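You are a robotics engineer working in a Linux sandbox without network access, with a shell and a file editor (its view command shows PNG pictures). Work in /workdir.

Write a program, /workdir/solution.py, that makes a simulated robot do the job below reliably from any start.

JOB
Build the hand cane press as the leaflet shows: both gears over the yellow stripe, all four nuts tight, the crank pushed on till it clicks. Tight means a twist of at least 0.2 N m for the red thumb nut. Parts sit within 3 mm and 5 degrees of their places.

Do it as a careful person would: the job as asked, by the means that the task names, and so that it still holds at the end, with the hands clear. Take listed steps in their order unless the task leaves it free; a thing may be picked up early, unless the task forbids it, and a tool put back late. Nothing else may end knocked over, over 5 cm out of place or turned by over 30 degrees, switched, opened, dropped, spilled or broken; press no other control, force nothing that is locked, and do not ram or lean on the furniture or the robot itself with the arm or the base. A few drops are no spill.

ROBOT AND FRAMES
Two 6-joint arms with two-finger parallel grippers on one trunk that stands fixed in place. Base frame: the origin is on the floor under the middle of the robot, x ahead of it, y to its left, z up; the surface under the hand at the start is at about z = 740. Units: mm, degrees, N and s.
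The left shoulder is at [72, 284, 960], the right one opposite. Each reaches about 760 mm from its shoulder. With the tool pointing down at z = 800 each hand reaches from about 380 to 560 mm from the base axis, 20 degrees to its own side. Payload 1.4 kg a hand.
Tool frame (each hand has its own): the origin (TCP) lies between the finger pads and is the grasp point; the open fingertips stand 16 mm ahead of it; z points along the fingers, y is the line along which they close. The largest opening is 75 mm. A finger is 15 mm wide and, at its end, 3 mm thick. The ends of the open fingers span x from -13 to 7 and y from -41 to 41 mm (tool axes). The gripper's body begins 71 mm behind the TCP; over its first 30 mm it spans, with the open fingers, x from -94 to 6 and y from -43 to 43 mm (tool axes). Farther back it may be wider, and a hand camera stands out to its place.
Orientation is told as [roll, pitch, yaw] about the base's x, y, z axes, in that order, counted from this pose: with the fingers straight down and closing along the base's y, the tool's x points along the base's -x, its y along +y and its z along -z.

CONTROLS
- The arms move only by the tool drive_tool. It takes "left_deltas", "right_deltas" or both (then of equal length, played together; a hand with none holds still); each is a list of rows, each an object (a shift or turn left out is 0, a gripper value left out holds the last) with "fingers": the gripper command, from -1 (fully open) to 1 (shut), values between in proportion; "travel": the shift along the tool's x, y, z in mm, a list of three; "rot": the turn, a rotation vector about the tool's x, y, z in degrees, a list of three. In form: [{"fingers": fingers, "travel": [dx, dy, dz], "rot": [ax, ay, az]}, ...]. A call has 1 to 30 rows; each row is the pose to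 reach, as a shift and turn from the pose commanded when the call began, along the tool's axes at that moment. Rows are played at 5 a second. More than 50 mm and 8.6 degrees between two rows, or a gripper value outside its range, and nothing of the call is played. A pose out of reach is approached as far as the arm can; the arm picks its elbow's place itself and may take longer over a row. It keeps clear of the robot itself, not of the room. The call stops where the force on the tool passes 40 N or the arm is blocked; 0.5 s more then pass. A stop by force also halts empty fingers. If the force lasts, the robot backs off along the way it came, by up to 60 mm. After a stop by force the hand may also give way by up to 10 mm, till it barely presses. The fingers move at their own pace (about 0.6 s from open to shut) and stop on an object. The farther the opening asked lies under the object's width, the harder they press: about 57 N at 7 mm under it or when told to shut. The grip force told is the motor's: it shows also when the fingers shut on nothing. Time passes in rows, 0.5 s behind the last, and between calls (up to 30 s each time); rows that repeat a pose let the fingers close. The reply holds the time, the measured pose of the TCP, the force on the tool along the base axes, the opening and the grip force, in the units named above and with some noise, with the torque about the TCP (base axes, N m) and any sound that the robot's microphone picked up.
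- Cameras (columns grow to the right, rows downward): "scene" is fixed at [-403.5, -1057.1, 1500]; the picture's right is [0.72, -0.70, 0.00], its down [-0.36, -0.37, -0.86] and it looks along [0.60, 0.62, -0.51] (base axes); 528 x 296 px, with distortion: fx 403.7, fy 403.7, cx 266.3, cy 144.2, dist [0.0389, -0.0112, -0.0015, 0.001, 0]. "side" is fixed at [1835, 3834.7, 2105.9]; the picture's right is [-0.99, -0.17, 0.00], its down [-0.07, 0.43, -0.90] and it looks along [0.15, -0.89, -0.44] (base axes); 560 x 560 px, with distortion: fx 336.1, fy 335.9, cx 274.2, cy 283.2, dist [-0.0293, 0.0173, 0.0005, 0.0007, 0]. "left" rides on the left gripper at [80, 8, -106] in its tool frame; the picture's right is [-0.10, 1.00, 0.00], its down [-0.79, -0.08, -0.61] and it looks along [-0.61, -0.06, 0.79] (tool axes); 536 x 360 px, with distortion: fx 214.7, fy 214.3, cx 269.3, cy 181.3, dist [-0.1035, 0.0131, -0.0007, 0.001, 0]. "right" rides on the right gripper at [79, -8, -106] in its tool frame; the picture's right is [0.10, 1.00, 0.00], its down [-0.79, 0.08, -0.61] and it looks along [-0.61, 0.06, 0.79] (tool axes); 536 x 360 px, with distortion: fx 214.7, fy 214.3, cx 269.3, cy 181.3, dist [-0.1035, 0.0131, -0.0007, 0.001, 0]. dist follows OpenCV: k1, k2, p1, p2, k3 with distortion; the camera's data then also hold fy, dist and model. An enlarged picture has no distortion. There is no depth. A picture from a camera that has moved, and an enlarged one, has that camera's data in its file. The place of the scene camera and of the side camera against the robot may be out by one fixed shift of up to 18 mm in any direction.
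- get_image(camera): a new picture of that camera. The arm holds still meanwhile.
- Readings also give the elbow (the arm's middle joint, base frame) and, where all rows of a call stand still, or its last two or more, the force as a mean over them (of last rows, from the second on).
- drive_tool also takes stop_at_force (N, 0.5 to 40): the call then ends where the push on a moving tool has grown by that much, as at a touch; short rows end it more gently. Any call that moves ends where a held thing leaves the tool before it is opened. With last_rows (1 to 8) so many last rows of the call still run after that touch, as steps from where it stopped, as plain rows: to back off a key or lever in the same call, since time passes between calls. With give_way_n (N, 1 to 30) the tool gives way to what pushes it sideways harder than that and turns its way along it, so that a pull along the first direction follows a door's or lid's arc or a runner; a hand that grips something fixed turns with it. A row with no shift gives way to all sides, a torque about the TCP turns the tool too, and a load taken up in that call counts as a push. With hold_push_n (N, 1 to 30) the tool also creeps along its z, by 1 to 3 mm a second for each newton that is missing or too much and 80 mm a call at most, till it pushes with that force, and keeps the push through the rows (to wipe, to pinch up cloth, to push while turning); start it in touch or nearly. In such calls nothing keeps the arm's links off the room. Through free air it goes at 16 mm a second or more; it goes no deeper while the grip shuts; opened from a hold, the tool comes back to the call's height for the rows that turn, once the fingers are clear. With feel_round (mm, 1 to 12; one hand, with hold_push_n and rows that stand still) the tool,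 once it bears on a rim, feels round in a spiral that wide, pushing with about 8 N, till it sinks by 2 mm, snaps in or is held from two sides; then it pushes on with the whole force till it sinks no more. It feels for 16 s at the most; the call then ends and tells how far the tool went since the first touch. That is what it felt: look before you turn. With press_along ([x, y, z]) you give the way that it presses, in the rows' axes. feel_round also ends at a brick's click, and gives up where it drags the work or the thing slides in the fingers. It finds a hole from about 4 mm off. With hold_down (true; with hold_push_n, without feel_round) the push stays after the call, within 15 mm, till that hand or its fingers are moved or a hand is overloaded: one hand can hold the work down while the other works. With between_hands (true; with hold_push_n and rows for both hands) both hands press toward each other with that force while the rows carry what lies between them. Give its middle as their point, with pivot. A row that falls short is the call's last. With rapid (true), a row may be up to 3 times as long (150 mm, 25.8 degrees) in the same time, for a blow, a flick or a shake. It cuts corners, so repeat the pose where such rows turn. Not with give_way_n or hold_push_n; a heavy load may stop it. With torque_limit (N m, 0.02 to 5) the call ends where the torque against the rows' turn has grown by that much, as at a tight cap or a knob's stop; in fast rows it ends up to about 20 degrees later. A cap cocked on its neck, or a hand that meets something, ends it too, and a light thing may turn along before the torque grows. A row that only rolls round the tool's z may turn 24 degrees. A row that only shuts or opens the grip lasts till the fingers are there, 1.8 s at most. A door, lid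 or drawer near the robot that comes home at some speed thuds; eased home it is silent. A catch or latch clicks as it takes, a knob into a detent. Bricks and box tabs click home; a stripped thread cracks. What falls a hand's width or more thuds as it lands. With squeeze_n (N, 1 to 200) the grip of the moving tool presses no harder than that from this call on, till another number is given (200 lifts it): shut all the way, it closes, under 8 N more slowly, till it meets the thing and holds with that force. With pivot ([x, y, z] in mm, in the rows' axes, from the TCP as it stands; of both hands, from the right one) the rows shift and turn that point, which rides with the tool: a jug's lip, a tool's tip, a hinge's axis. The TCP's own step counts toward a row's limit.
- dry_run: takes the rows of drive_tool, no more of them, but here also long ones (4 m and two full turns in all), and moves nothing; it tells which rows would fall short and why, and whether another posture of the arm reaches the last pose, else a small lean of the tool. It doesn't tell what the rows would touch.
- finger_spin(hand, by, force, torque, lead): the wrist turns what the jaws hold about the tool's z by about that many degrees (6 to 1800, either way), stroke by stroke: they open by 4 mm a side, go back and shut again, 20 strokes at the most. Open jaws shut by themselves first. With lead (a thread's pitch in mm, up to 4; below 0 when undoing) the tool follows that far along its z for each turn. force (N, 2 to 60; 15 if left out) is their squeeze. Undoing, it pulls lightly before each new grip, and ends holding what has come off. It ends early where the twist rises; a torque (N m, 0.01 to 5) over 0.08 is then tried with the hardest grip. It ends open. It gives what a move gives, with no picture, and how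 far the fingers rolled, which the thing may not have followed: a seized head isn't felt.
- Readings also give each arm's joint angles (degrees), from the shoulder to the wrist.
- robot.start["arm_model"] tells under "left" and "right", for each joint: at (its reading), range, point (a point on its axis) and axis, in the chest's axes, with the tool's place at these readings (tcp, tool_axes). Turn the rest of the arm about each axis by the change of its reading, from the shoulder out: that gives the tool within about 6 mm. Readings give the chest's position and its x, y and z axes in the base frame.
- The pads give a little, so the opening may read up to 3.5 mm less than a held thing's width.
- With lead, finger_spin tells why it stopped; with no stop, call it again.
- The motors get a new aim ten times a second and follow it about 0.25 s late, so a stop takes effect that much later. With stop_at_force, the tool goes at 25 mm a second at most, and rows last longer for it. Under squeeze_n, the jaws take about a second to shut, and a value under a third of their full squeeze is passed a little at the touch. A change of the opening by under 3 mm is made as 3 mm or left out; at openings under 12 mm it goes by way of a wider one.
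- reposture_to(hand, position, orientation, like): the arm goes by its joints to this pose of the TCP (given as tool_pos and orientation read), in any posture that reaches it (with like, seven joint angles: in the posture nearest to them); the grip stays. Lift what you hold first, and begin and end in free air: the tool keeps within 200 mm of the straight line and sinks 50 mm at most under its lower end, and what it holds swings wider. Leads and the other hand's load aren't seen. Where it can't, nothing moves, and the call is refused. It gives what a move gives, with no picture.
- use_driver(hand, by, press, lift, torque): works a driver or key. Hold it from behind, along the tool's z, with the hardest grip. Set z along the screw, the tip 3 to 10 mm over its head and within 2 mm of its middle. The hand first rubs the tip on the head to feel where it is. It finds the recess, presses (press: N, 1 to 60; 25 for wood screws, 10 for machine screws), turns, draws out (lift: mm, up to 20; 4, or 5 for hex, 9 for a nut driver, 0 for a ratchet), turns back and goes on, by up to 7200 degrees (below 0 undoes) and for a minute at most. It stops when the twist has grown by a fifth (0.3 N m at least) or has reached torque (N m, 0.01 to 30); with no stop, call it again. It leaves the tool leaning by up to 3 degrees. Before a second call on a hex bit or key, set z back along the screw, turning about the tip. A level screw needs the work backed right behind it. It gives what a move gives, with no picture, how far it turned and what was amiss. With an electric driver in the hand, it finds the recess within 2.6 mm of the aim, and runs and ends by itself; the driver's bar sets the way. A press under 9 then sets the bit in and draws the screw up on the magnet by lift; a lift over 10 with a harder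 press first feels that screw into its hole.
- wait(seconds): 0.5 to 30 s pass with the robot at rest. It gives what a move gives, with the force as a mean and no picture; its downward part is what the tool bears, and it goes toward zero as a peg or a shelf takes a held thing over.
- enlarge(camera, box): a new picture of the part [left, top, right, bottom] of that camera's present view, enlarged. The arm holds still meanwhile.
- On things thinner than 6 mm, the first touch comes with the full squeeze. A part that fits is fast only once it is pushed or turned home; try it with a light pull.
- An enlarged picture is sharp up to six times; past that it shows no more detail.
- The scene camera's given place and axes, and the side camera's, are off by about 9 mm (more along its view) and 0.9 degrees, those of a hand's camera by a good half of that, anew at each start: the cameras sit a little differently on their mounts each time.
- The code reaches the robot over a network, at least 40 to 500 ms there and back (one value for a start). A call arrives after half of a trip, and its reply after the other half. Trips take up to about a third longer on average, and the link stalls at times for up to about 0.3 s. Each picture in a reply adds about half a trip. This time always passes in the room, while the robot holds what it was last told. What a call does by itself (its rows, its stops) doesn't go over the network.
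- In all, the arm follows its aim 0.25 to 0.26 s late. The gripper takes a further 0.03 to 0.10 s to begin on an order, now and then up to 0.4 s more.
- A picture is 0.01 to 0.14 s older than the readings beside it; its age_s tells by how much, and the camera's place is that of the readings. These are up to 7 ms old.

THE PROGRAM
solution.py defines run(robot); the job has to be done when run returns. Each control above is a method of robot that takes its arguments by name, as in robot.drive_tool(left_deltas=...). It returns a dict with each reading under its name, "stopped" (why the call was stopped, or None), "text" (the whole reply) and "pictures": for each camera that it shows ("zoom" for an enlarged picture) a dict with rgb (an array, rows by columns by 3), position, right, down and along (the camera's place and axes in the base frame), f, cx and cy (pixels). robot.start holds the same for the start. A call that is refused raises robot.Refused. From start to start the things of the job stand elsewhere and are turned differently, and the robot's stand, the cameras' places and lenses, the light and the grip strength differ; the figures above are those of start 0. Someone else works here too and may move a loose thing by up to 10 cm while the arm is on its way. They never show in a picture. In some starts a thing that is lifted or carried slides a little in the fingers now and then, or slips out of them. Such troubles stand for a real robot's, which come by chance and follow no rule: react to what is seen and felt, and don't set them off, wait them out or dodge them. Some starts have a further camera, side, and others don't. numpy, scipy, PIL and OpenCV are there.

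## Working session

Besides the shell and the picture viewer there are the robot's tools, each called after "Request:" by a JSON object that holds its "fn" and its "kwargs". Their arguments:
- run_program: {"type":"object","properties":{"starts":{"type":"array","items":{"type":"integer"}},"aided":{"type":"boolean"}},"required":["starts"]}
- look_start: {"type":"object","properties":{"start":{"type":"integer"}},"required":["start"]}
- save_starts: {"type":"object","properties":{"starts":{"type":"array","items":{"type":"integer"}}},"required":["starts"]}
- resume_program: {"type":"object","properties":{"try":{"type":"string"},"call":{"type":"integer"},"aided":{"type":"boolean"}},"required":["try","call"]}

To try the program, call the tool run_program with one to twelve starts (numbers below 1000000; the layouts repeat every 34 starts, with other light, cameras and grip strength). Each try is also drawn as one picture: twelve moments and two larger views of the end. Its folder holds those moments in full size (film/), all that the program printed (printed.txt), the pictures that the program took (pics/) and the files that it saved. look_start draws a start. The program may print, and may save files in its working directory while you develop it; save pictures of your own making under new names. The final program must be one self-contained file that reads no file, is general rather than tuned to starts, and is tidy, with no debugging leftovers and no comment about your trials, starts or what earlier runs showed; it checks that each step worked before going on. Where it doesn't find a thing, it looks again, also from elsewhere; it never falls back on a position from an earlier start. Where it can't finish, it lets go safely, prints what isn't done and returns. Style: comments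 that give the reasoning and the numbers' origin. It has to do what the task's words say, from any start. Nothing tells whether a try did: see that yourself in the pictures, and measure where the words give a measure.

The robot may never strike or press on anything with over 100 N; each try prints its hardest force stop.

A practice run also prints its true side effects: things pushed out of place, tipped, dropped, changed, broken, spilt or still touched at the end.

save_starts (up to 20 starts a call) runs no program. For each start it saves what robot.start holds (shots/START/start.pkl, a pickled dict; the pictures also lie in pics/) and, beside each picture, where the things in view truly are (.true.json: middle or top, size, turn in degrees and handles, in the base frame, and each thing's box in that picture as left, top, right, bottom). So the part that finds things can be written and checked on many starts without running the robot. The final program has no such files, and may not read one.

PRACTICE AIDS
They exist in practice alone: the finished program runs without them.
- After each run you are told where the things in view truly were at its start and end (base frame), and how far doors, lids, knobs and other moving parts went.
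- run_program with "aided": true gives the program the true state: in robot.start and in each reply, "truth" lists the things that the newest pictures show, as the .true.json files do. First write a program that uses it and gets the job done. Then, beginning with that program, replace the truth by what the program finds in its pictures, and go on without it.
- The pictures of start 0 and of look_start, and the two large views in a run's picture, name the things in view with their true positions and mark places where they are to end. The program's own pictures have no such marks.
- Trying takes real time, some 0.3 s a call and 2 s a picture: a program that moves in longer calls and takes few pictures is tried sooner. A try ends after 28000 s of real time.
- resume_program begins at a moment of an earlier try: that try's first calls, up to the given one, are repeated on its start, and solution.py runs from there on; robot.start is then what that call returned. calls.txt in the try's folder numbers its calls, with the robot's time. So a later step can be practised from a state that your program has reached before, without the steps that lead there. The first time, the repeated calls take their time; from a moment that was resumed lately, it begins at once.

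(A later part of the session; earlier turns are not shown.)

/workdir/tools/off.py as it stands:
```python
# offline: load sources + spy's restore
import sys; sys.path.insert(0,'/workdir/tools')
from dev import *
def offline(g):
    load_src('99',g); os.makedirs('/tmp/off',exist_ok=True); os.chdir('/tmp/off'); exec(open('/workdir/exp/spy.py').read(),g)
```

```bash
cd /workdir && ls && wc -l src/* && cat tools/build.sh && cat exp/spy.py && cat exp/r1.py && cat tools/fake.py
```

```text
__pycache__
exp
pics
runs
shots
solution.py
src
start0
tools
view
    11 src/00_head.py
    88 src/10_geom.py
   142 src/20_shape.py
    95 src/30_kin.py
   107 src/40_models.py
   235 src/50_vision.py
   250 src/60_hand.py
    64 src/70_kinds.py
   255 src/75_find.py
   138 src/80_grips.py
   209 src/85_plan.py
   202 src/90_bench.py
   259 src/92_handle.py
   347 src/95_job.py
  2402 total
#!/bin/bash
# usage: build.sh UPTO extra.py
cd /workdir; : > solution.py
for f in src/*.py; do n=$(basename $f); [[ ${n:0:2} > $1 ]] || cat $f >> solution.py; done
shift; for f in "$@"; do cat $f >> solution.py; done
python3 -m py_compile solution.py
# ---- development wrapper: logs, overlays, checkpoints ----
import pickle,time,os,functools,traceback,builtins
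np.set_printoptions(precision=1,suppress=True,linewidth=200)
LOGF=open('log.txt','w'); os.makedirs('ov',exist_ok=True); os.makedirs('ck',exist_ok=True)
STATE=dict(calls=0,depth=0,pic=None,t=0.)
def log(*a):
    LOGF.write(f"{STATE['calls']:4d} {'  '*STATE['depth']}"+' '.join(f'{x:.2f}' if isinstance(x,(float,np.floating)) else str(x) for x in a)+'\n'); LOGF.flush()
SHAPES={k.name:k.shape for k in [*SOUGHT,LONG]}; SHAPES.update(frame=FRAME,cradles=CRADLES,f0=FINGER_SHAPES[0],f1=FINGER_SHAPES[1],body=BODY_SHAPE)
NAMED={**{'S'+n:s for n,s in SHAPES.items()},**{'K'+k.name:k for k in [*SOUGHT,LONG]}}
class Spy:
    def __init__(s,r): s.r=r; s.start=r.start
    def __getattr__(s,n):
        f=getattr(s.r,n)
        if n=='Refused': return f
        def g(**k):
            r=f(**k); STATE['calls']+=1; STATE['t']=r.get('time',STATE['t']); STATE['reply']=r
            if r.get('truth'): STATE['truth']=r['truth']
            t=r['text']; extra=[l for l in t.split('\n') if l.strip() and not l.startswith(('left_','right_','time','chest')) and 'joints allow' not in l and not l.startswith('stops so far')]
            if n!='enlarge' and (r['stopped'] or extra): log('!!',n,r['stopped'],' | '.join(extra)[:400])
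            return r
        return g
def flush_pic():
    p=STATE['pic']
    if p is None: return
    im=(255*np.clip(p.rgb/255,0,1)**0.8).astype(np.uint8); im=cv2.resize(im,None,fx=2,fy=2,interpolation=cv2.INTER_CUBIC)
    for (S,_),(T,scr) in p.fits.items():
        k,_=S.seen_edges(apply(inv(T),p.eye)); X=apply(T,S.points[k]); X=X[p.shows(X,scr)]
        for a,b in (p.project(X)[0]*2+.5).round().astype(int): cv2.circle(im,(int(a),int(b)),1,(255,0,255) if S is FRAME else (0,255,255),-1)
    cv2.imwrite(f'ov/{p.n:04d}.jpg',im[::-1,::-1,::-1],[1,88]); STATE['pic']=None
_look,_fit,_like=Hand.look,fit,likeness
def look_(s,*a,**k):
    flush_pic(); p=_look(s,*a,**k); p.n=STATE['calls']; p.fits={}; STATE['pic']=p
    d=dict(STATE['reply']['pictures']['zoom']); d['rgb']=cv2.imencode('.png',d['rgb'])[1]
    pickle.dump(dict(pic=d,camera=p.camera,tool=s.tool,opening=s.opening,gains=s.gains.copy(),side=s.side,held=s.held if s.part else None,kind=s.part.kind.name if s.part else None,
        press=JOB[0].world.press if JOB and JOB[0].world else None,where=STATE.get('where')),open(f'ov/{p.n:04d}.pkl','wb'))
    return p
Hand.look=look_
def fit(picture,shape,T,stiffness,reaches,colour=None,screens=(),belief=None,most=400):
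    r=_fit(picture,shape,T,stiffness,reaches,colour,screens,belief,most)
    if not STATE.get('quiet') and hasattr(picture,'fits'):
        picture.fits[(shape,tuple(np.round(T[:3,3]/40)))]=(r[0],screens)
        log('fit',[n for n,s in SHAPES.items() if s is shape],r[1],r[2].count,gap(T,r[0]))
    return r
def likeness(picture,kind,T,screens=()):
    r=_like(picture,kind,T,screens)
    if not STATE.get('quiet'): log('likeness',kind.name,*r)
    return r
def quiet(name):
    f=globals()[name]
    def g(*a,**k):
        q=STATE.get('quiet'); STATE['quiet']=True
        try: r=f(*a,**k)
        finally: STATE['quiet']=q
        if not q and name=='recognise':
            log('recognise',a[1].name,r[0])
            if r[1] is not None: a[0].fits[(a[1].shape,'r')]=(r[1],())
        if name=='find_parts':
            for p in r:
                log('found',p.kind.name,p.middle,'up',p.pose[2,:3])
                for pic in a[0]: pic.fits[(p.kind.shape,id(p))]=(p.pose,())
            for pic in a[0]: STATE['pic']=pic; flush_pic()
        return r
    globals()[name]=g
for n in ('recognise','find_parts','seek_frame'): quiet(n)
def brief(x):
    if isinstance(x,Hand): return x.name
    if isinstance(x,Part): return f'{x.kind.name}@{x.middle}'
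    if isinstance(x,Place): return f'{x.kind.name}>{x.pose[:3,3]}'
    if isinstance(x,np.ndarray): return f'T{x[:3,3]}' if x.shape==(4,4) else str(x) if x.size<8 else '.'
    if isinstance(x,(tuple,list)) and len(x)<5: return '('+','.join(brief(y) for y in x)+')'
    if isinstance(x,(float,np.floating)): return f'{x:.2f}'
    return str(x) if isinstance(x,(int,bool,str,np.integer,np.bool_,type(None))) else '.'
def trace(cls,name):
    f=getattr(cls,name)
    def g(s,*a,**k):
        log(name,*[brief(x) for x in a]); STATE['depth']+=1; w=STATE.get('where'); STATE['where']=name
        try: r=f(s,*a,**k)
        finally: STATE['depth']-=1; STATE['where']=w
        log(name,'->',brief(r)); return r
    setattr(cls,name,g)
def aimed(name):
    f=getattr(Hand,name)
    def g(s,T,*a,**k):
        r=f(s,T,*a,**k); log(s.name,name,T[:3,3],'miss',gap(T,s.tool),'F',s.reading('contact_force'),'open',s.opening); return r
    setattr(Hand,name,g)
for n in ('glide','settle'): aimed(n)
aimed('rattle')
_grip=Hand.grip
def grip_(s,o,**k):
    T=s.tool; _grip(s,o,**k); log(s.name,'grip',o,'->',s.opening,s.reading('finger_force'),'moved',gap(T,s.tool))
Hand.grip=grip_
_both=drive_both
def drive_both(hands,aims,*a,**k):
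    r=_both(hands,aims,*a,**k); log('both',*[f"{h.tool[:3,3]} lag{gap(forward(h.side,q[-1]),h.tool)} F{h.reading('contact_force')}" for h,q in zip(hands,aims)]); return r
_arch=Bench.arch
def arch_(s,h,q,*a):
    r=_arch(s,h,q,*a); log(h.name,'arch',q,'miss',gap(forward(h.side,q),h.tool),'dq',(h.q-q).round(2).tolist()); return r
Bench.arch=arch_
for c in (Bench,Handler,Builder):
    for n,f in list(vars(c).items()):
        if callable(f) and not isinstance(f,staticmethod) and n not in('__init__','arch','travel','viewpoint','sight_frame','balance','relocate','attempt','end_costs'): trace(c,n)
def truth():
    T=STATE.get('truth') or []; f=[t for t in T if 'frame' in t['name']]
    if not f: return log('TRUTH none')
    F=pose((*f[0]['centre'][:2],740),rot('z',f[0]['yaw'])); W=JOB[0].world.press
    if F[:3,0]@W[:3,0]<0: F=F@turn('z',180)
    out=[]
    for t in T:
        c=apply(inv(F),t['centre'])
        if abs(c[0])<150 and abs(c[1])<90 and t is not f[0]: out.append(f"{t['name'].split()[0][:5]}{c.round().astype(int).tolist()}y{(t['yaw']-f[0]['yaw']+90)%180-90:.0f}t{t['tilt']}".replace(' ',''))
    log('TRUTH',f[0]['centre'][:2],f[0]['yaw'],' '.join(out))
JOB=[]; TRACE=[]
_take=Hand.take
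def take_(s,reply,command):
    _take(s,reply,command); TRACE.append(dict(j=s.reading('joint angles'),pos=s.reading('tool_pos'),call=STATE['calls'],side=s.side,q=s.read_q,aim=joints(s.side,s.command),F=s.reading('contact_force'),M=s.reading('ft_torque'),part=s.part.kind.name if s.part else None,where=STATE.get('where'),tag=STATE.get('tag'),true=s.q,bias=s.bias.copy(),held=s.held))
Hand.take=take_
class P(pickle.Pickler):
    def persistent_id(s,o):
        if isinstance(o,Spy): return 'robot'
        if isinstance(o,(Shape,Kind)):
            for n,v in NAMED.items():
                if v is o: return n
        if isinstance(o,type) and o.__name__ in('Hand','Part','World','Ground','Place','Builder'): return 'C'+o.__name__
def checkpoint(job,tag,**extra):
    flush_pic(); P(open(f'ck/{tag}.pkl','wb')).dump((STATE['calls'],job,extra)); log('CHECKPOINT',tag,'call',STATE['calls'],'t',STATE['t'],'cpu',time.process_time(),'rss',__import__('resource').getrusage(0).ru_maxrss//1000,time.strftime('%H:%M:%S'))
def restore(robot,path):
    class U(pickle.Unpickler):
        def persistent_load(s,n): return robot if n=='robot' else globals()[n[1:]] if n[0]=='C' else NAMED[n]
    STATE['calls'],job,extra=U(open(path,'rb')).load()
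    fresh=leaflet()
    for a,b in zip(fresh,job.steps):
        for x,y in zip(a,b): x.part=y.part
    for h in job.hands.values():
        for k,v in dict(bias=np.zeros(6),weight=0.,push=np.zeros(3),retreat=[]).items(): h.__dict__.setdefault(k,v)
        h.__dict__.pop('droop',None)
    for p in job.world.parts: p.__dict__.setdefault('rise',0.)
    job.steps=fresh; job.__dict__.setdefault('frame_moved',False); JOB[:]=[job]
    return job
def guarded(f):
    def run(robot):
        try: f(Spy(robot))
        except Exception: log(traceback.format_exc()); builtins.print(traceback.format_exc()[-600:])
        flush_pic(); pickle.dump(TRACE,open('trace.pkl','wb'))
    return run
@guarded
def run(robot):
    job=Builder(robot); JOB[:]=[job]
    job.get_bearings(); job.survey(); checkpoint(job,'survey')
    job.attempt(job.draw_near,job.end_costs); checkpoint(job,'near')
    failed=set()
    for n,step in enumerate(job.steps):
        for m in range(1 if step[0].kind is CRANK else len(step)):
            if failed & {2,3,4,5} and n in (3,4,5,6,10) or 7 in failed and n==8: continue
            try: job.attempt(job.fit_part,step)
            except Unfinished as e: log('UNFINISHED',e); failed.add(n)
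            except robot.Refused as e: log('REFUSED',traceback.format_exc()); failed.add(n)
            truth(); checkpoint(job,f's{n}_{m}')
    for h in job.hands.values(): h.back_out()
    job.empty_hands()
    job.view_frame(job.hands[-1],60,45,0); truth()
    job.view_frame(job.hands[1],20,50,0); truth()
    print('failed',failed)
# logic smoke test with a perfect robot and stubbed vision
import sys; sys.path.insert(0,'/workdir/tools')
from off import *
offline(globals())
def look2(s,*a,**k):
    p=_look(s,*a,**k); p.fits={}; p.n=0; return p
Hand.look=look2
def fit(picture,shape,T,*a,**k): return T,0.8,None
def likeness(*a,**k): return 0.8,1.0
def guesses(picture,shape,colour,poses,*a,**k): return [poses[0].copy()]
class Fake:
    start=None; Refused=KeyError; turned=0
    def __init__(s): s.T={}; s.open={'left':75.,'right':75.}; s.t=0; s.rows=0
    def reply(s,stopped=None,text=''):
        r=dict(stopped=stopped,text=text,time=s.t)
        for n,T in s.T.items():
            r.update({n+'_tool_pos':T[:3,3],n+'_orientation':Rotation.from_matrix(T[:3,:3]@TOOL_DOWN).as_euler('xyz',degrees=True),n+'_opening':s.open[n],n+'_contact_force':np.zeros(3),n+'_ft_torque':np.zeros(3),n+'_finger_force':0.,n+'_joint angles':np.zeros(7)})
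        return r
    def drive_tool(s,**k):
        stopped=None
        for h in JOB[0].hands.values():
            rows=k.get(h.name+'_deltas')
            if not rows: continue
            assert len(rows)<=30; last=np.eye(4); m=3 if k.get('rapid') else 1
            for r in rows:
                D=pose(r.get('travel',(0,0,0)),from_rotvec(r.get('rot',(0,0,0)))); g=gap(last,D); assert norm(g[:3])<50*m and norm(g[3:])<8.6*m,g; last=D
                if 'fingers' in r: s.open[h.name]=(1-r['fingers'])*37.5 or WIDTH[0]
            s.T[h.name]=h.command@last; s.t+=len(rows)*.2+.5
            if k.get('torque_limit'):
                s.turned+=1
                if s.turned%16 in(14,15,0): stopped='torque'
        return s.reply(stopped,'heard: click' if np.random.rand()<0.3 and STATE.get('where')=='push_on' else '')
    def enlarge(s,camera,box):
        h=[h for h in JOB[0].hands.values() if h.name==camera][0]; C=s.T[camera]@h.told_mount; r=s.reply()
        r['pictures']={'zoom':dict(rgb=np.zeros((36,54,3),np.uint8),position=C[:3,3],right=C[:3,0],down=C[:3,1],along=C[:3,2],f=10,cx=27,cy=18)}; return r
    def wait(s,seconds): return s.reply()
WIDTH=[25.]
_sq=World.pick_costs
def pc(s,side,part,*a,**k):
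    c=_sq(s,side,part,*a,**k); return c
_g=Hand.grip
def g(s,o,**k):
    f=sys._getframe(1).f_locals
    if o==0 and 'kind' in f and 'i' in f: WIDTH[0]=float(f['kind'].widths[f['i']])
    _g(s,o,**k)
Hand.grip=g
F=Fake(); robot=Spy(F)
job=restore(robot,sys.argv[1] if len(sys.argv)>1 else '/workdir/runs/015_start2/ck/near.pkl')
for h in job.hands.values(): F.T[h.name]=h.read_pose()
for p in job.world.parts:
    if p.kind is BRIDGE and len(sys.argv)<2: p.pose=pose((666,p.pose[1,3],755),rot('z',90))
_s=Builder.sight; N=[0]
def sight(s,hand,press):
    N[0]+=1
    if N[0] in (3,17,40): raise Mishap('test')
    return _s(s,hand,press)
Builder.sight=sight
if hasattr(job,'build'): job.build()
else:
  for n,step in enumerate(job.steps):
    for m in range(1 if step[0].kind is CRANK else len(step)):
        job.attempt(job.fit_part,step); print(n,m,STATE['calls'],round(F.t),round(time.process_time()),end=' | ',flush=True)
import resource; print("RSS",resource.getrusage(resource.RUSAGE_SELF).ru_maxrss/1e3)
```

```bash
cd /workdir && cat src/95_job.py
```

```text
# ----------------------------------------------------------------------------
# Building the press
# ----------------------------------------------------------------------------
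PITCH = 1.25         # of the studs' thread (M8)
LOOSE_NUT = 8.5      # a nut slips down to this height above its seat before the thread begins
TIGHT = 0.45         # N m: the 0.2 that is asked, up to 0.2 that the wrist's friction adds to the reading, and a margin
# Where to try again after a snag, in mm along the camera's line of sight, which it judges worst, and across it.
PECKS = ((0, 0), (2, 0), (-2, 0), (0, 1.5), (0, -1.5), (4, 0), (-4, 0), (0, 0), (2, 3), (-2, -3), (-2, 3), (2, -3), (6, 0), (-6, 0))


class Builder(Handler):
    def __init__(self, robot):
        super().__init__(robot)
        self.steps, self.frame_moved, self.doubts = leaflet(), False, []

    def end_costs(self, kind, press=None):
        """For each side, what each grip on a kind of part costs for fitting it in any of its open places."""
        places = [place for step in self.steps for place in step if place.kind is kind and place.part is None]
        return {side: np.min([self.world.place_costs(side, place, self.world.press if press is None else press)[0]
                              for place in places], axis=0) for side in self.hands}

    def fetch(self, places):
        """Gets a part into a hand, in a grip that suits one of the places.

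        Returns the hand, that place and how far above it the hand must let go.
        """
        world, kind = self.world, places[0].kind
        plans = {side: np.array([world.place_costs(side, place, world.press) for place in places]) for side in self.hands}
        ends = {side: plan[:, 0].min(0) for side, plan in plans.items()}
        if min(cost.min() for cost in ends.values()) == np.inf:
            raise Unfinished(f'neither hand can reach the place of the {kind.name}')
        for _ in range(10):
            loose = [p for p in world.parts if p.kind is kind and not p.fitted]
            if not loose:
                if not self.note_parts(self.tour()) and not self.note_parts(self.tour(25, 260)):
                    break
                continue
            later = {side: ends[side].min(1) + kind.grip_costs for side in ends}
            direct = {(p, side): (world.pick_costs(side, p, later[side])[0].min(1) + later[side]).min() for p in loose for side in ends}
            part, side = min(direct, key=direct.get)
            # A second grip after a stop on the way is better than one poor grip.
            if direct[part, side] > 15 and any(self.move(p, ends, worth=direct[part, side] - 2) for p in loose):
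                continue
            if direct[part, side] < np.inf:
                grip = self.take(part, side, ends[side])
                if grip:
                    costs, drops = plans[side][:, :, grip[0], grip[1]].T
                    return self.hands[side], places[costs.argmin()], drops[costs.argmin()]
            elif not any(self.unblock(p, self.end_costs) for p in loose):
                world.parts.remove(part)      # it may have been mistaken
                self.search(part.middle)
        raise Unfinished(f'no {kind.name} could be taken up')

    def sight(self, hand, press, mm=5):
        """Where the frame is seen from here, which is all that counts. It is expected within so many mm."""
        picture = hand.look(apply(press, FRAME.corners), 5)
        if hand.part:
            picture.screens.append((hand.part.kind.shape, hand.tool @ hand.held, 1.5))
        T, score = self.fit_frame(picture, press, mm, (14, 9, 6, 4, 3))
        if score < self.FRAME_MET:
            turned = np.array([press @ turn('z', a) for a in range(-24, 25, 4)])
            for start in guesses(picture, FRAME, 'green', turned, 0.5, 3, 0.04):
                other, rival = self.fit_frame(picture, self.fit_frame(picture, start, 20, (24, 16, 10))[0], 5, (9, 6, 4, 3))
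                if rival > score + 0.04:
                    T, score = other, rival
        moved = gap(self.world.press, T)
        if score < 0.42 or norm(moved[:2]) > 25 or abs(moved[5]) > 6:
            self.frame_moved = True
            raise Mishap('the frame is not where it was')
        return T

    def line_up(self, hand, T, press):
        """Brings the held part to pose T (press axes) by sight. Returns the frame as seen."""
        for _ in range(4):
            press = self.sight(hand, press, 2.5)
            if not self.check_hold(hand, press) and hand.opening < 4:
                raise Mishap('the fingers are empty')
            tool = press @ T @ inv(hand.held)
            step = gap(hand.tool, tool)
            near = norm(step[:3]) < 5 and norm(step[3:]) < 2.5
            if not near:
                hand.glide(tool, 10)
            hand.settle(tool, 1.2, 1 + 2 * near)
            if near:
                break
        return press

    def advance(self, hand, start, end):
        """Takes the held part from one pose to another, in stages so short that a snag does no harm."""
        way = unit(end[:3, 3] - start[:3, 3])
        for T in line(start, end, 11, 6):
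            hand.glide(T @ inv(hand.held), 4)
            for force in (2, 4, None):
                if gap(hand.tool @ hand.held, T)[:3] @ way < 3.5:
                    break
                if force is None:
                    return False
                hand.rattle(T @ inv(hand.held), force * way)
        return True

    def check_way(self, hand, place):
        """How far above its place the part must be let go, as it lies in the fingers now."""
        cost, drop = self.world.place_costs(hand.side, place, self.world.press, hand)
        if cost == np.inf:
            raise Mishap(f'the {place.kind.name} has slid too far in the fingers')
        return drop.item()

    def insert(self, hand, place, drop):
        """Brings the held part along its way. Returns the frame as last seen."""
        world, kind = self.world, place.kind
        if not self.travel(hand, joints(hand.side, world.press @ place.way[0] @ inv(hand.held))):
            raise Mishap('the arm was stopped on its way')
        press = self.sight(hand, world.press)
        self.check_hold(hand, press)
        drop = max(drop, self.check_way(hand, place))
        # A nut slips 6 mm on to its stud before the thread begins; the crank's catch is some way down its socket.
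        corners = [*place.way, {NUT: shift(z=LOOSE_NUT - 1), CRANK: shift(x=9)}.get(kind, shift(z=drop)) @ place.pose]
        for k, (here, there) in enumerate(zip(corners, corners[1:])):
            hand.retreat.append(press @ here @ inv(hand.held))
            if k < min(place.stations):
                hand.glide(press @ there @ inv(hand.held), 8)
                continue
            way = unit(there[:3, 3] - here[:3, 3])
            across = unit(np.cross(way, (inv(press) @ hand.tool @ hand.mount)[:3, 3] - here[:3, 3]))
            for peck in PECKS:
                aside = pose(np.dot(peck, [np.cross(way, across), across]))
                press = self.line_up(hand, aside @ here, press)
                if self.advance(hand, press @ aside @ here, press @ aside @ there):
                    break
                hand.glide(press @ here @ inv(hand.held), 8)
                self.check_way(hand, place)
            else:
                raise Mishap(f'the {kind.name} would not go in')
        return press

    def bed(self, hand, place, press):
        """Presses the held part down lightly and rocks it sideways, so that it finds the bottom of its seat."""
        tool, swing = press @ place.pose @ inv(hand.held), 0 if place.kind is STRAINER else 4      # no seat centres the strainer
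        hand.weight, hand.push = 0.0, -3 * UP
        rocks = [nudge(tool, np.r_[swing * k * press[:3, 1], 0, 0, 0]) for k in (0, 1, 1, -1, -1, 0.5, -0.5, 0)]
        hand.play([q + k * swing / 4 * SHAKE for q, k in zip(joints(hand.side, np.array(rocks)), FADING)])

    def push_on(self, hand, place, press):
        """Pushes the crank along the shaft, harder each time, till it clicks."""
        for force in range(6, 31, 4):
            if hand.clicked:
                break
            hand.rattle(press @ shift(x=3) @ place.pose @ inv(hand.held), -force * press[:3, 0], (0, 1.5, -1.5, 1.5, -1.5, 0))
        if not hand.clicked:
            raise Mishap('the crank did not click')

    def put_in(self, places):
        """Fetches a part, puts it in one of the places and leaves it there. Returns the hand and that place."""
        hand, place, drop = self.fetch(places)
        part, kind, hand.clicked = hand.part, place.kind, False
        press = self.insert(hand, place, drop)
        if kind is CRANK:
            self.push_on(hand, place, press)
        elif kind in BLOCKS:      # pushed outward, they leave the rollers 2 mm of room at each end instead of none
            hand.rattle(press @ shift(z=drop and gap(press @ place.pose, hand.tool @ hand.held)[2]) @ place.pose @ inv(hand.held),
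                        1.5 * np.sign(place.pose[0, 3]) * press[:3, 0])
        elif kind is not NUT:
            self.bed(hand, place, press)
        self.let_go(hand, 3)
        part.fitted, part.pose, place.part = True, place.pose, part
        if kind is CRANK:
            hand.retreat = [hand.tool @ shift(z=-50)]
        else:
            hand.retreat = [T for T in hand.retreat if T[2, 3] > hand.tool[2, 3] + 20] + [lifted(hand.tool, 20)]
        hand.back_out()
        return hand, place

    def undo(self, place, T=None):
        """Counts a place as empty again. Its part is loose at T (press axes), or lost."""
        part, place.part = place.part, None
        if T is None:
            self.world.parts.remove(part)
        else:
            part.fitted, part.pose = False, self.world.press @ T
        return part

    def check_place(self, hand, place):
        """Looks whether a part sits in its place, from other sides too if it is hidden or seems not to."""
        world, kind, astray = self.world, place.kind, []
        middle = apply(world.press @ place.pose, kind.shape.middle)
        front = np.degrees(np.arctan2(world.press[1, 1], world.press[0, 1]))
        for view in (None, (45, 45), (0, 35), (75, 50)):
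            q = view and self.viewpoint(hand, middle, 230, front - view[0] * hand.side, view[1], 0, 22)
            if view and (q is None or not self.travel(hand, q, WIDEST)):
                continue
            press = self.sight(hand, world.press)
            picture, screens = hand.look(apply(press @ place.pose, kind.shape.probes), 15), world.screens(place.part, press)
            score, share, T = best_fit(picture, kind, [press @ place.pose], springs(2.5, 2.5), 4, screens)
            if score < FAIR_FIT:      # it may hang higher up
                score, share, T = best_fit(picture, kind, [press @ shift(z=z) @ place.pose for z in (5, 10, 16)], springs(3, 5), 4, screens)
            if score > FAIR_FIT and share > 0.25:
                off = gap(place.pose, inv(press) @ T)
                if norm(off[:3]) < 2.8 and norm(off[3:]) < 4.5:
                    return
                astray.append(inv(press) @ T)
        if len(astray) > 1 and norm(astray[0][:3, 3] - astray[-1][:3, 3]) < 3:
            self.undo(place, astray[-1])
            raise Mishap(f'the {kind.name} sits askew')
        # If it doesn't lie beside the press either, it can only be in there.
        part = self.undo(place)
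        if self.search(world.press[:3, 3]):
            raise Mishap(f'the {kind.name} has fallen out')
        world.parts.append(part)
        place.part = part
        self.doubts.append(kind.name)

    # -- nuts --------------------------------------------------------------------
    def nut_height(self, hand, place, press, heights):
        """How far a nut is seen above its seat, near one of these heights; None if it doesn't show on its stud."""
        starts = [press @ shift(z=z) @ place.pose for z in heights]
        picture = hand.look(np.vstack([apply(T, NUT.shape.probes) for T in starts]), 10)
        score, _, T = best_fit(picture, NUT, starts, springs((0.8, 0.8, 4), 2), 4)
        return gap(place.pose, inv(press) @ T)[2] if score > FAIR_FIT else None

    def tighten(self, hand, path, stud):
        """Turns a seated nut slowly with a hard grip, then by small steps; False if it still turns on."""
        hand.grip(0, 45)
        if hand.play(path, torque_limit=0.3):
            return False
        # The wrist yields about 6 degrees for each N m. Only at rest is the reading sure.
        for lead in np.arange(3, 6, 0.25):
            hand.play([joints(hand.side, stud @ turn('z', -lead) @ inv(stud) @ hand.tool)] * 3)
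            if hand.reading('ft_torque')[2] > TIGHT:
                return True
        return False

    def screw_down(self, place):
        """Runs a nut down stroke by stroke, with the hand and tilt that give the longest stroke, and tightens it."""
        world = self.world
        options = [(world.strokes(side, place, grip), side, grip, tilt) for side in self.hands for tilt in range(-40, 41, 5)
                   for grip, _, _ in [next(pinches((0, 0, 3), Y_AXIS, -UP, 26, [tilt], [9]))]]
        spans, side, grip, _ = max(options, key=lambda option: min(option[0].max(), 200) - abs(option[3]))
        hand, span = self.hands[side], min(spans.max(), 200)
        if span < 30:
            raise Unfinished('neither hand can turn a nut')
        first = 5 * (spans.argmax() + (spans.max() - span) // 10)
        seen = [world.press] * 2      # the frame as it shows from the two ends of the stroke

        def aims(start, end, pace, z):
            """From one share of the stroke to another, at so many degrees a row and z above the seat."""
            shares = np.linspace(start, end, int(abs(end - start) * span / pace) + 2)
            return list(joints(side, np.array([nudge(seen[0], s * gap(*seen)) @ shift(z=max(z, 0)) @ place.pose
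                                               @ turn('z', -first - s * span) for s in shares]) @ grip))

        if not self.travel(hand, aims(1, 1, 20, 35)[0], 42):
            raise Mishap('the arm was stopped on its way')
        seen[:] = [self.sight(hand, world.press)] * 2
        hand.play(hand.led(aims(1, 0, 8, 35)))
        seen[0] = self.sight(hand, seen[0])
        height, free = self.nut_height(hand, place, seen[0], (LOOSE_NUT, 4.5, 1)), True
        if height is None:
            height = LOOSE_NUT
        hand.glide(forward(side, aims(0, 0, 20, height)[0]), 8)
        try:
            for n in range(int(14 * 360 / span)):      # it takes 7 turns
                if n % 4 == 0 or height < 2.5 or not free:
                    seen[0] = self.sight(hand, seen[0], 2.5)
                    height = self.nut_height(hand, place, seen[0], [height]) or height
                    hand.play(aims(0, 0, 20, height))
                seated, near = height < 3 and not free, height < 1.2 + PITCH * span / 360
                # A light grip would slip before it strained the thread.
                hand.grip(0, 18)
                if not 22.5 < hand.opening < 28:
                    hand.grip(42)
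                    if self.nut_height(hand, place, seen[0], (LOOSE_NUT, 4.5, 1)) is None:
                        self.undo(place)
                    raise Mishap('the fingers missed the nut on its stud')
                hand.push = -2 * UP * (n < 2)      # till the thread has caught
                path = aims(0, 1, 5 if near else 14, height)
                if seated and self.tighten(hand, aims(0, min(0.5, 50 / span), 1.7, height), seen[0] @ place.pose):
                    return
                free = seated or hand.play(path, torque_limit=0.15 if near else 0.3, rapid=not near)
                turned = np.argmin(norm(np.array(path) - hand.q)) / (len(path) - 1)
                height, hand.push = height - PITCH * turned * span / 360, np.zeros(3)
                if n < 2 or seated:
                    hand.relax()
                hand.grip(42)
                if n == 0 and free:
                    seen[1] = self.sight(hand, seen[1], 2.5)
                back = aims(turned, 0, 20, height)
                hand.play(back + back[-1:], rapid=True)
            raise Mishap('a nut does not get tight')
        finally:
            hand.relax()
            hand.grip(42)
            hand.glide(shift(z=30) @ hand.tool, 10)

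    # -- the whole job -------------------------------------------------------------
    def fit_one(self, places):
        """Fits one more part of a step, or finishes the one that is in its place already."""
        begun = [(self.hands[-1], place) for place in places if place.part and not place.done]
        hand, place = begun[0] if begun else self.put_in([place for place in places if not place.part])
        if place.kind is NUT:
            self.screw_down(place)
        else:
            self.check_place(hand, place)
        place.done = True

    def attempt(self, step, *arguments):
        """Does a step; after a mishap, gets the hands clear and empty and tries again."""
        for _ in range(7):
            try:
                self.empty_hands()
                if self.frame_moved:
                    self.review_frame()
                    self.frame_moved = False
                    self.draw_near(self.end_costs)
                return step(*arguments)
            except (Mishap, self.robot.Refused) as mishap:
                trouble = str(mishap)
        raise Unfinished(trouble)

    def left_to_do(self):
        return [step[0].kind.name for step in self.steps for _ in range(step[0].kind.count - sum(place.done for place in step))]

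    def build(self):
        self.get_bearings()
        self.survey()
        self.attempt(self.draw_near, self.end_costs)
        for step in self.steps:
            for _ in range(step[0].kind.count):
                self.attempt(self.fit_one, step)

    def stand_clear(self):
        """Leaves the hands empty and drawn in, high above the table."""
        for _ in range(2):
            with contextlib.suppress(Mishap, Unfinished, self.robot.Refused):
                self.empty_hands()
        for hand in self.hands.values():
            with contextlib.suppress(Mishap, self.robot.Refused):
                self.arch(hand, folded(hand.side, 20))


def run(robot):
    builder = Builder(robot)
    try:
        builder.build()
    except (Unfinished, Mishap, robot.Refused) as trouble:
        print(f'Stopped, as {trouble}. Not done: {", ".join(builder.left_to_do())}.')
    builder.stand_clear()
    if builder.doubts:
        print(f'Put in, but not clearly seen in place: {", ".join(builder.doubts)}.')
```

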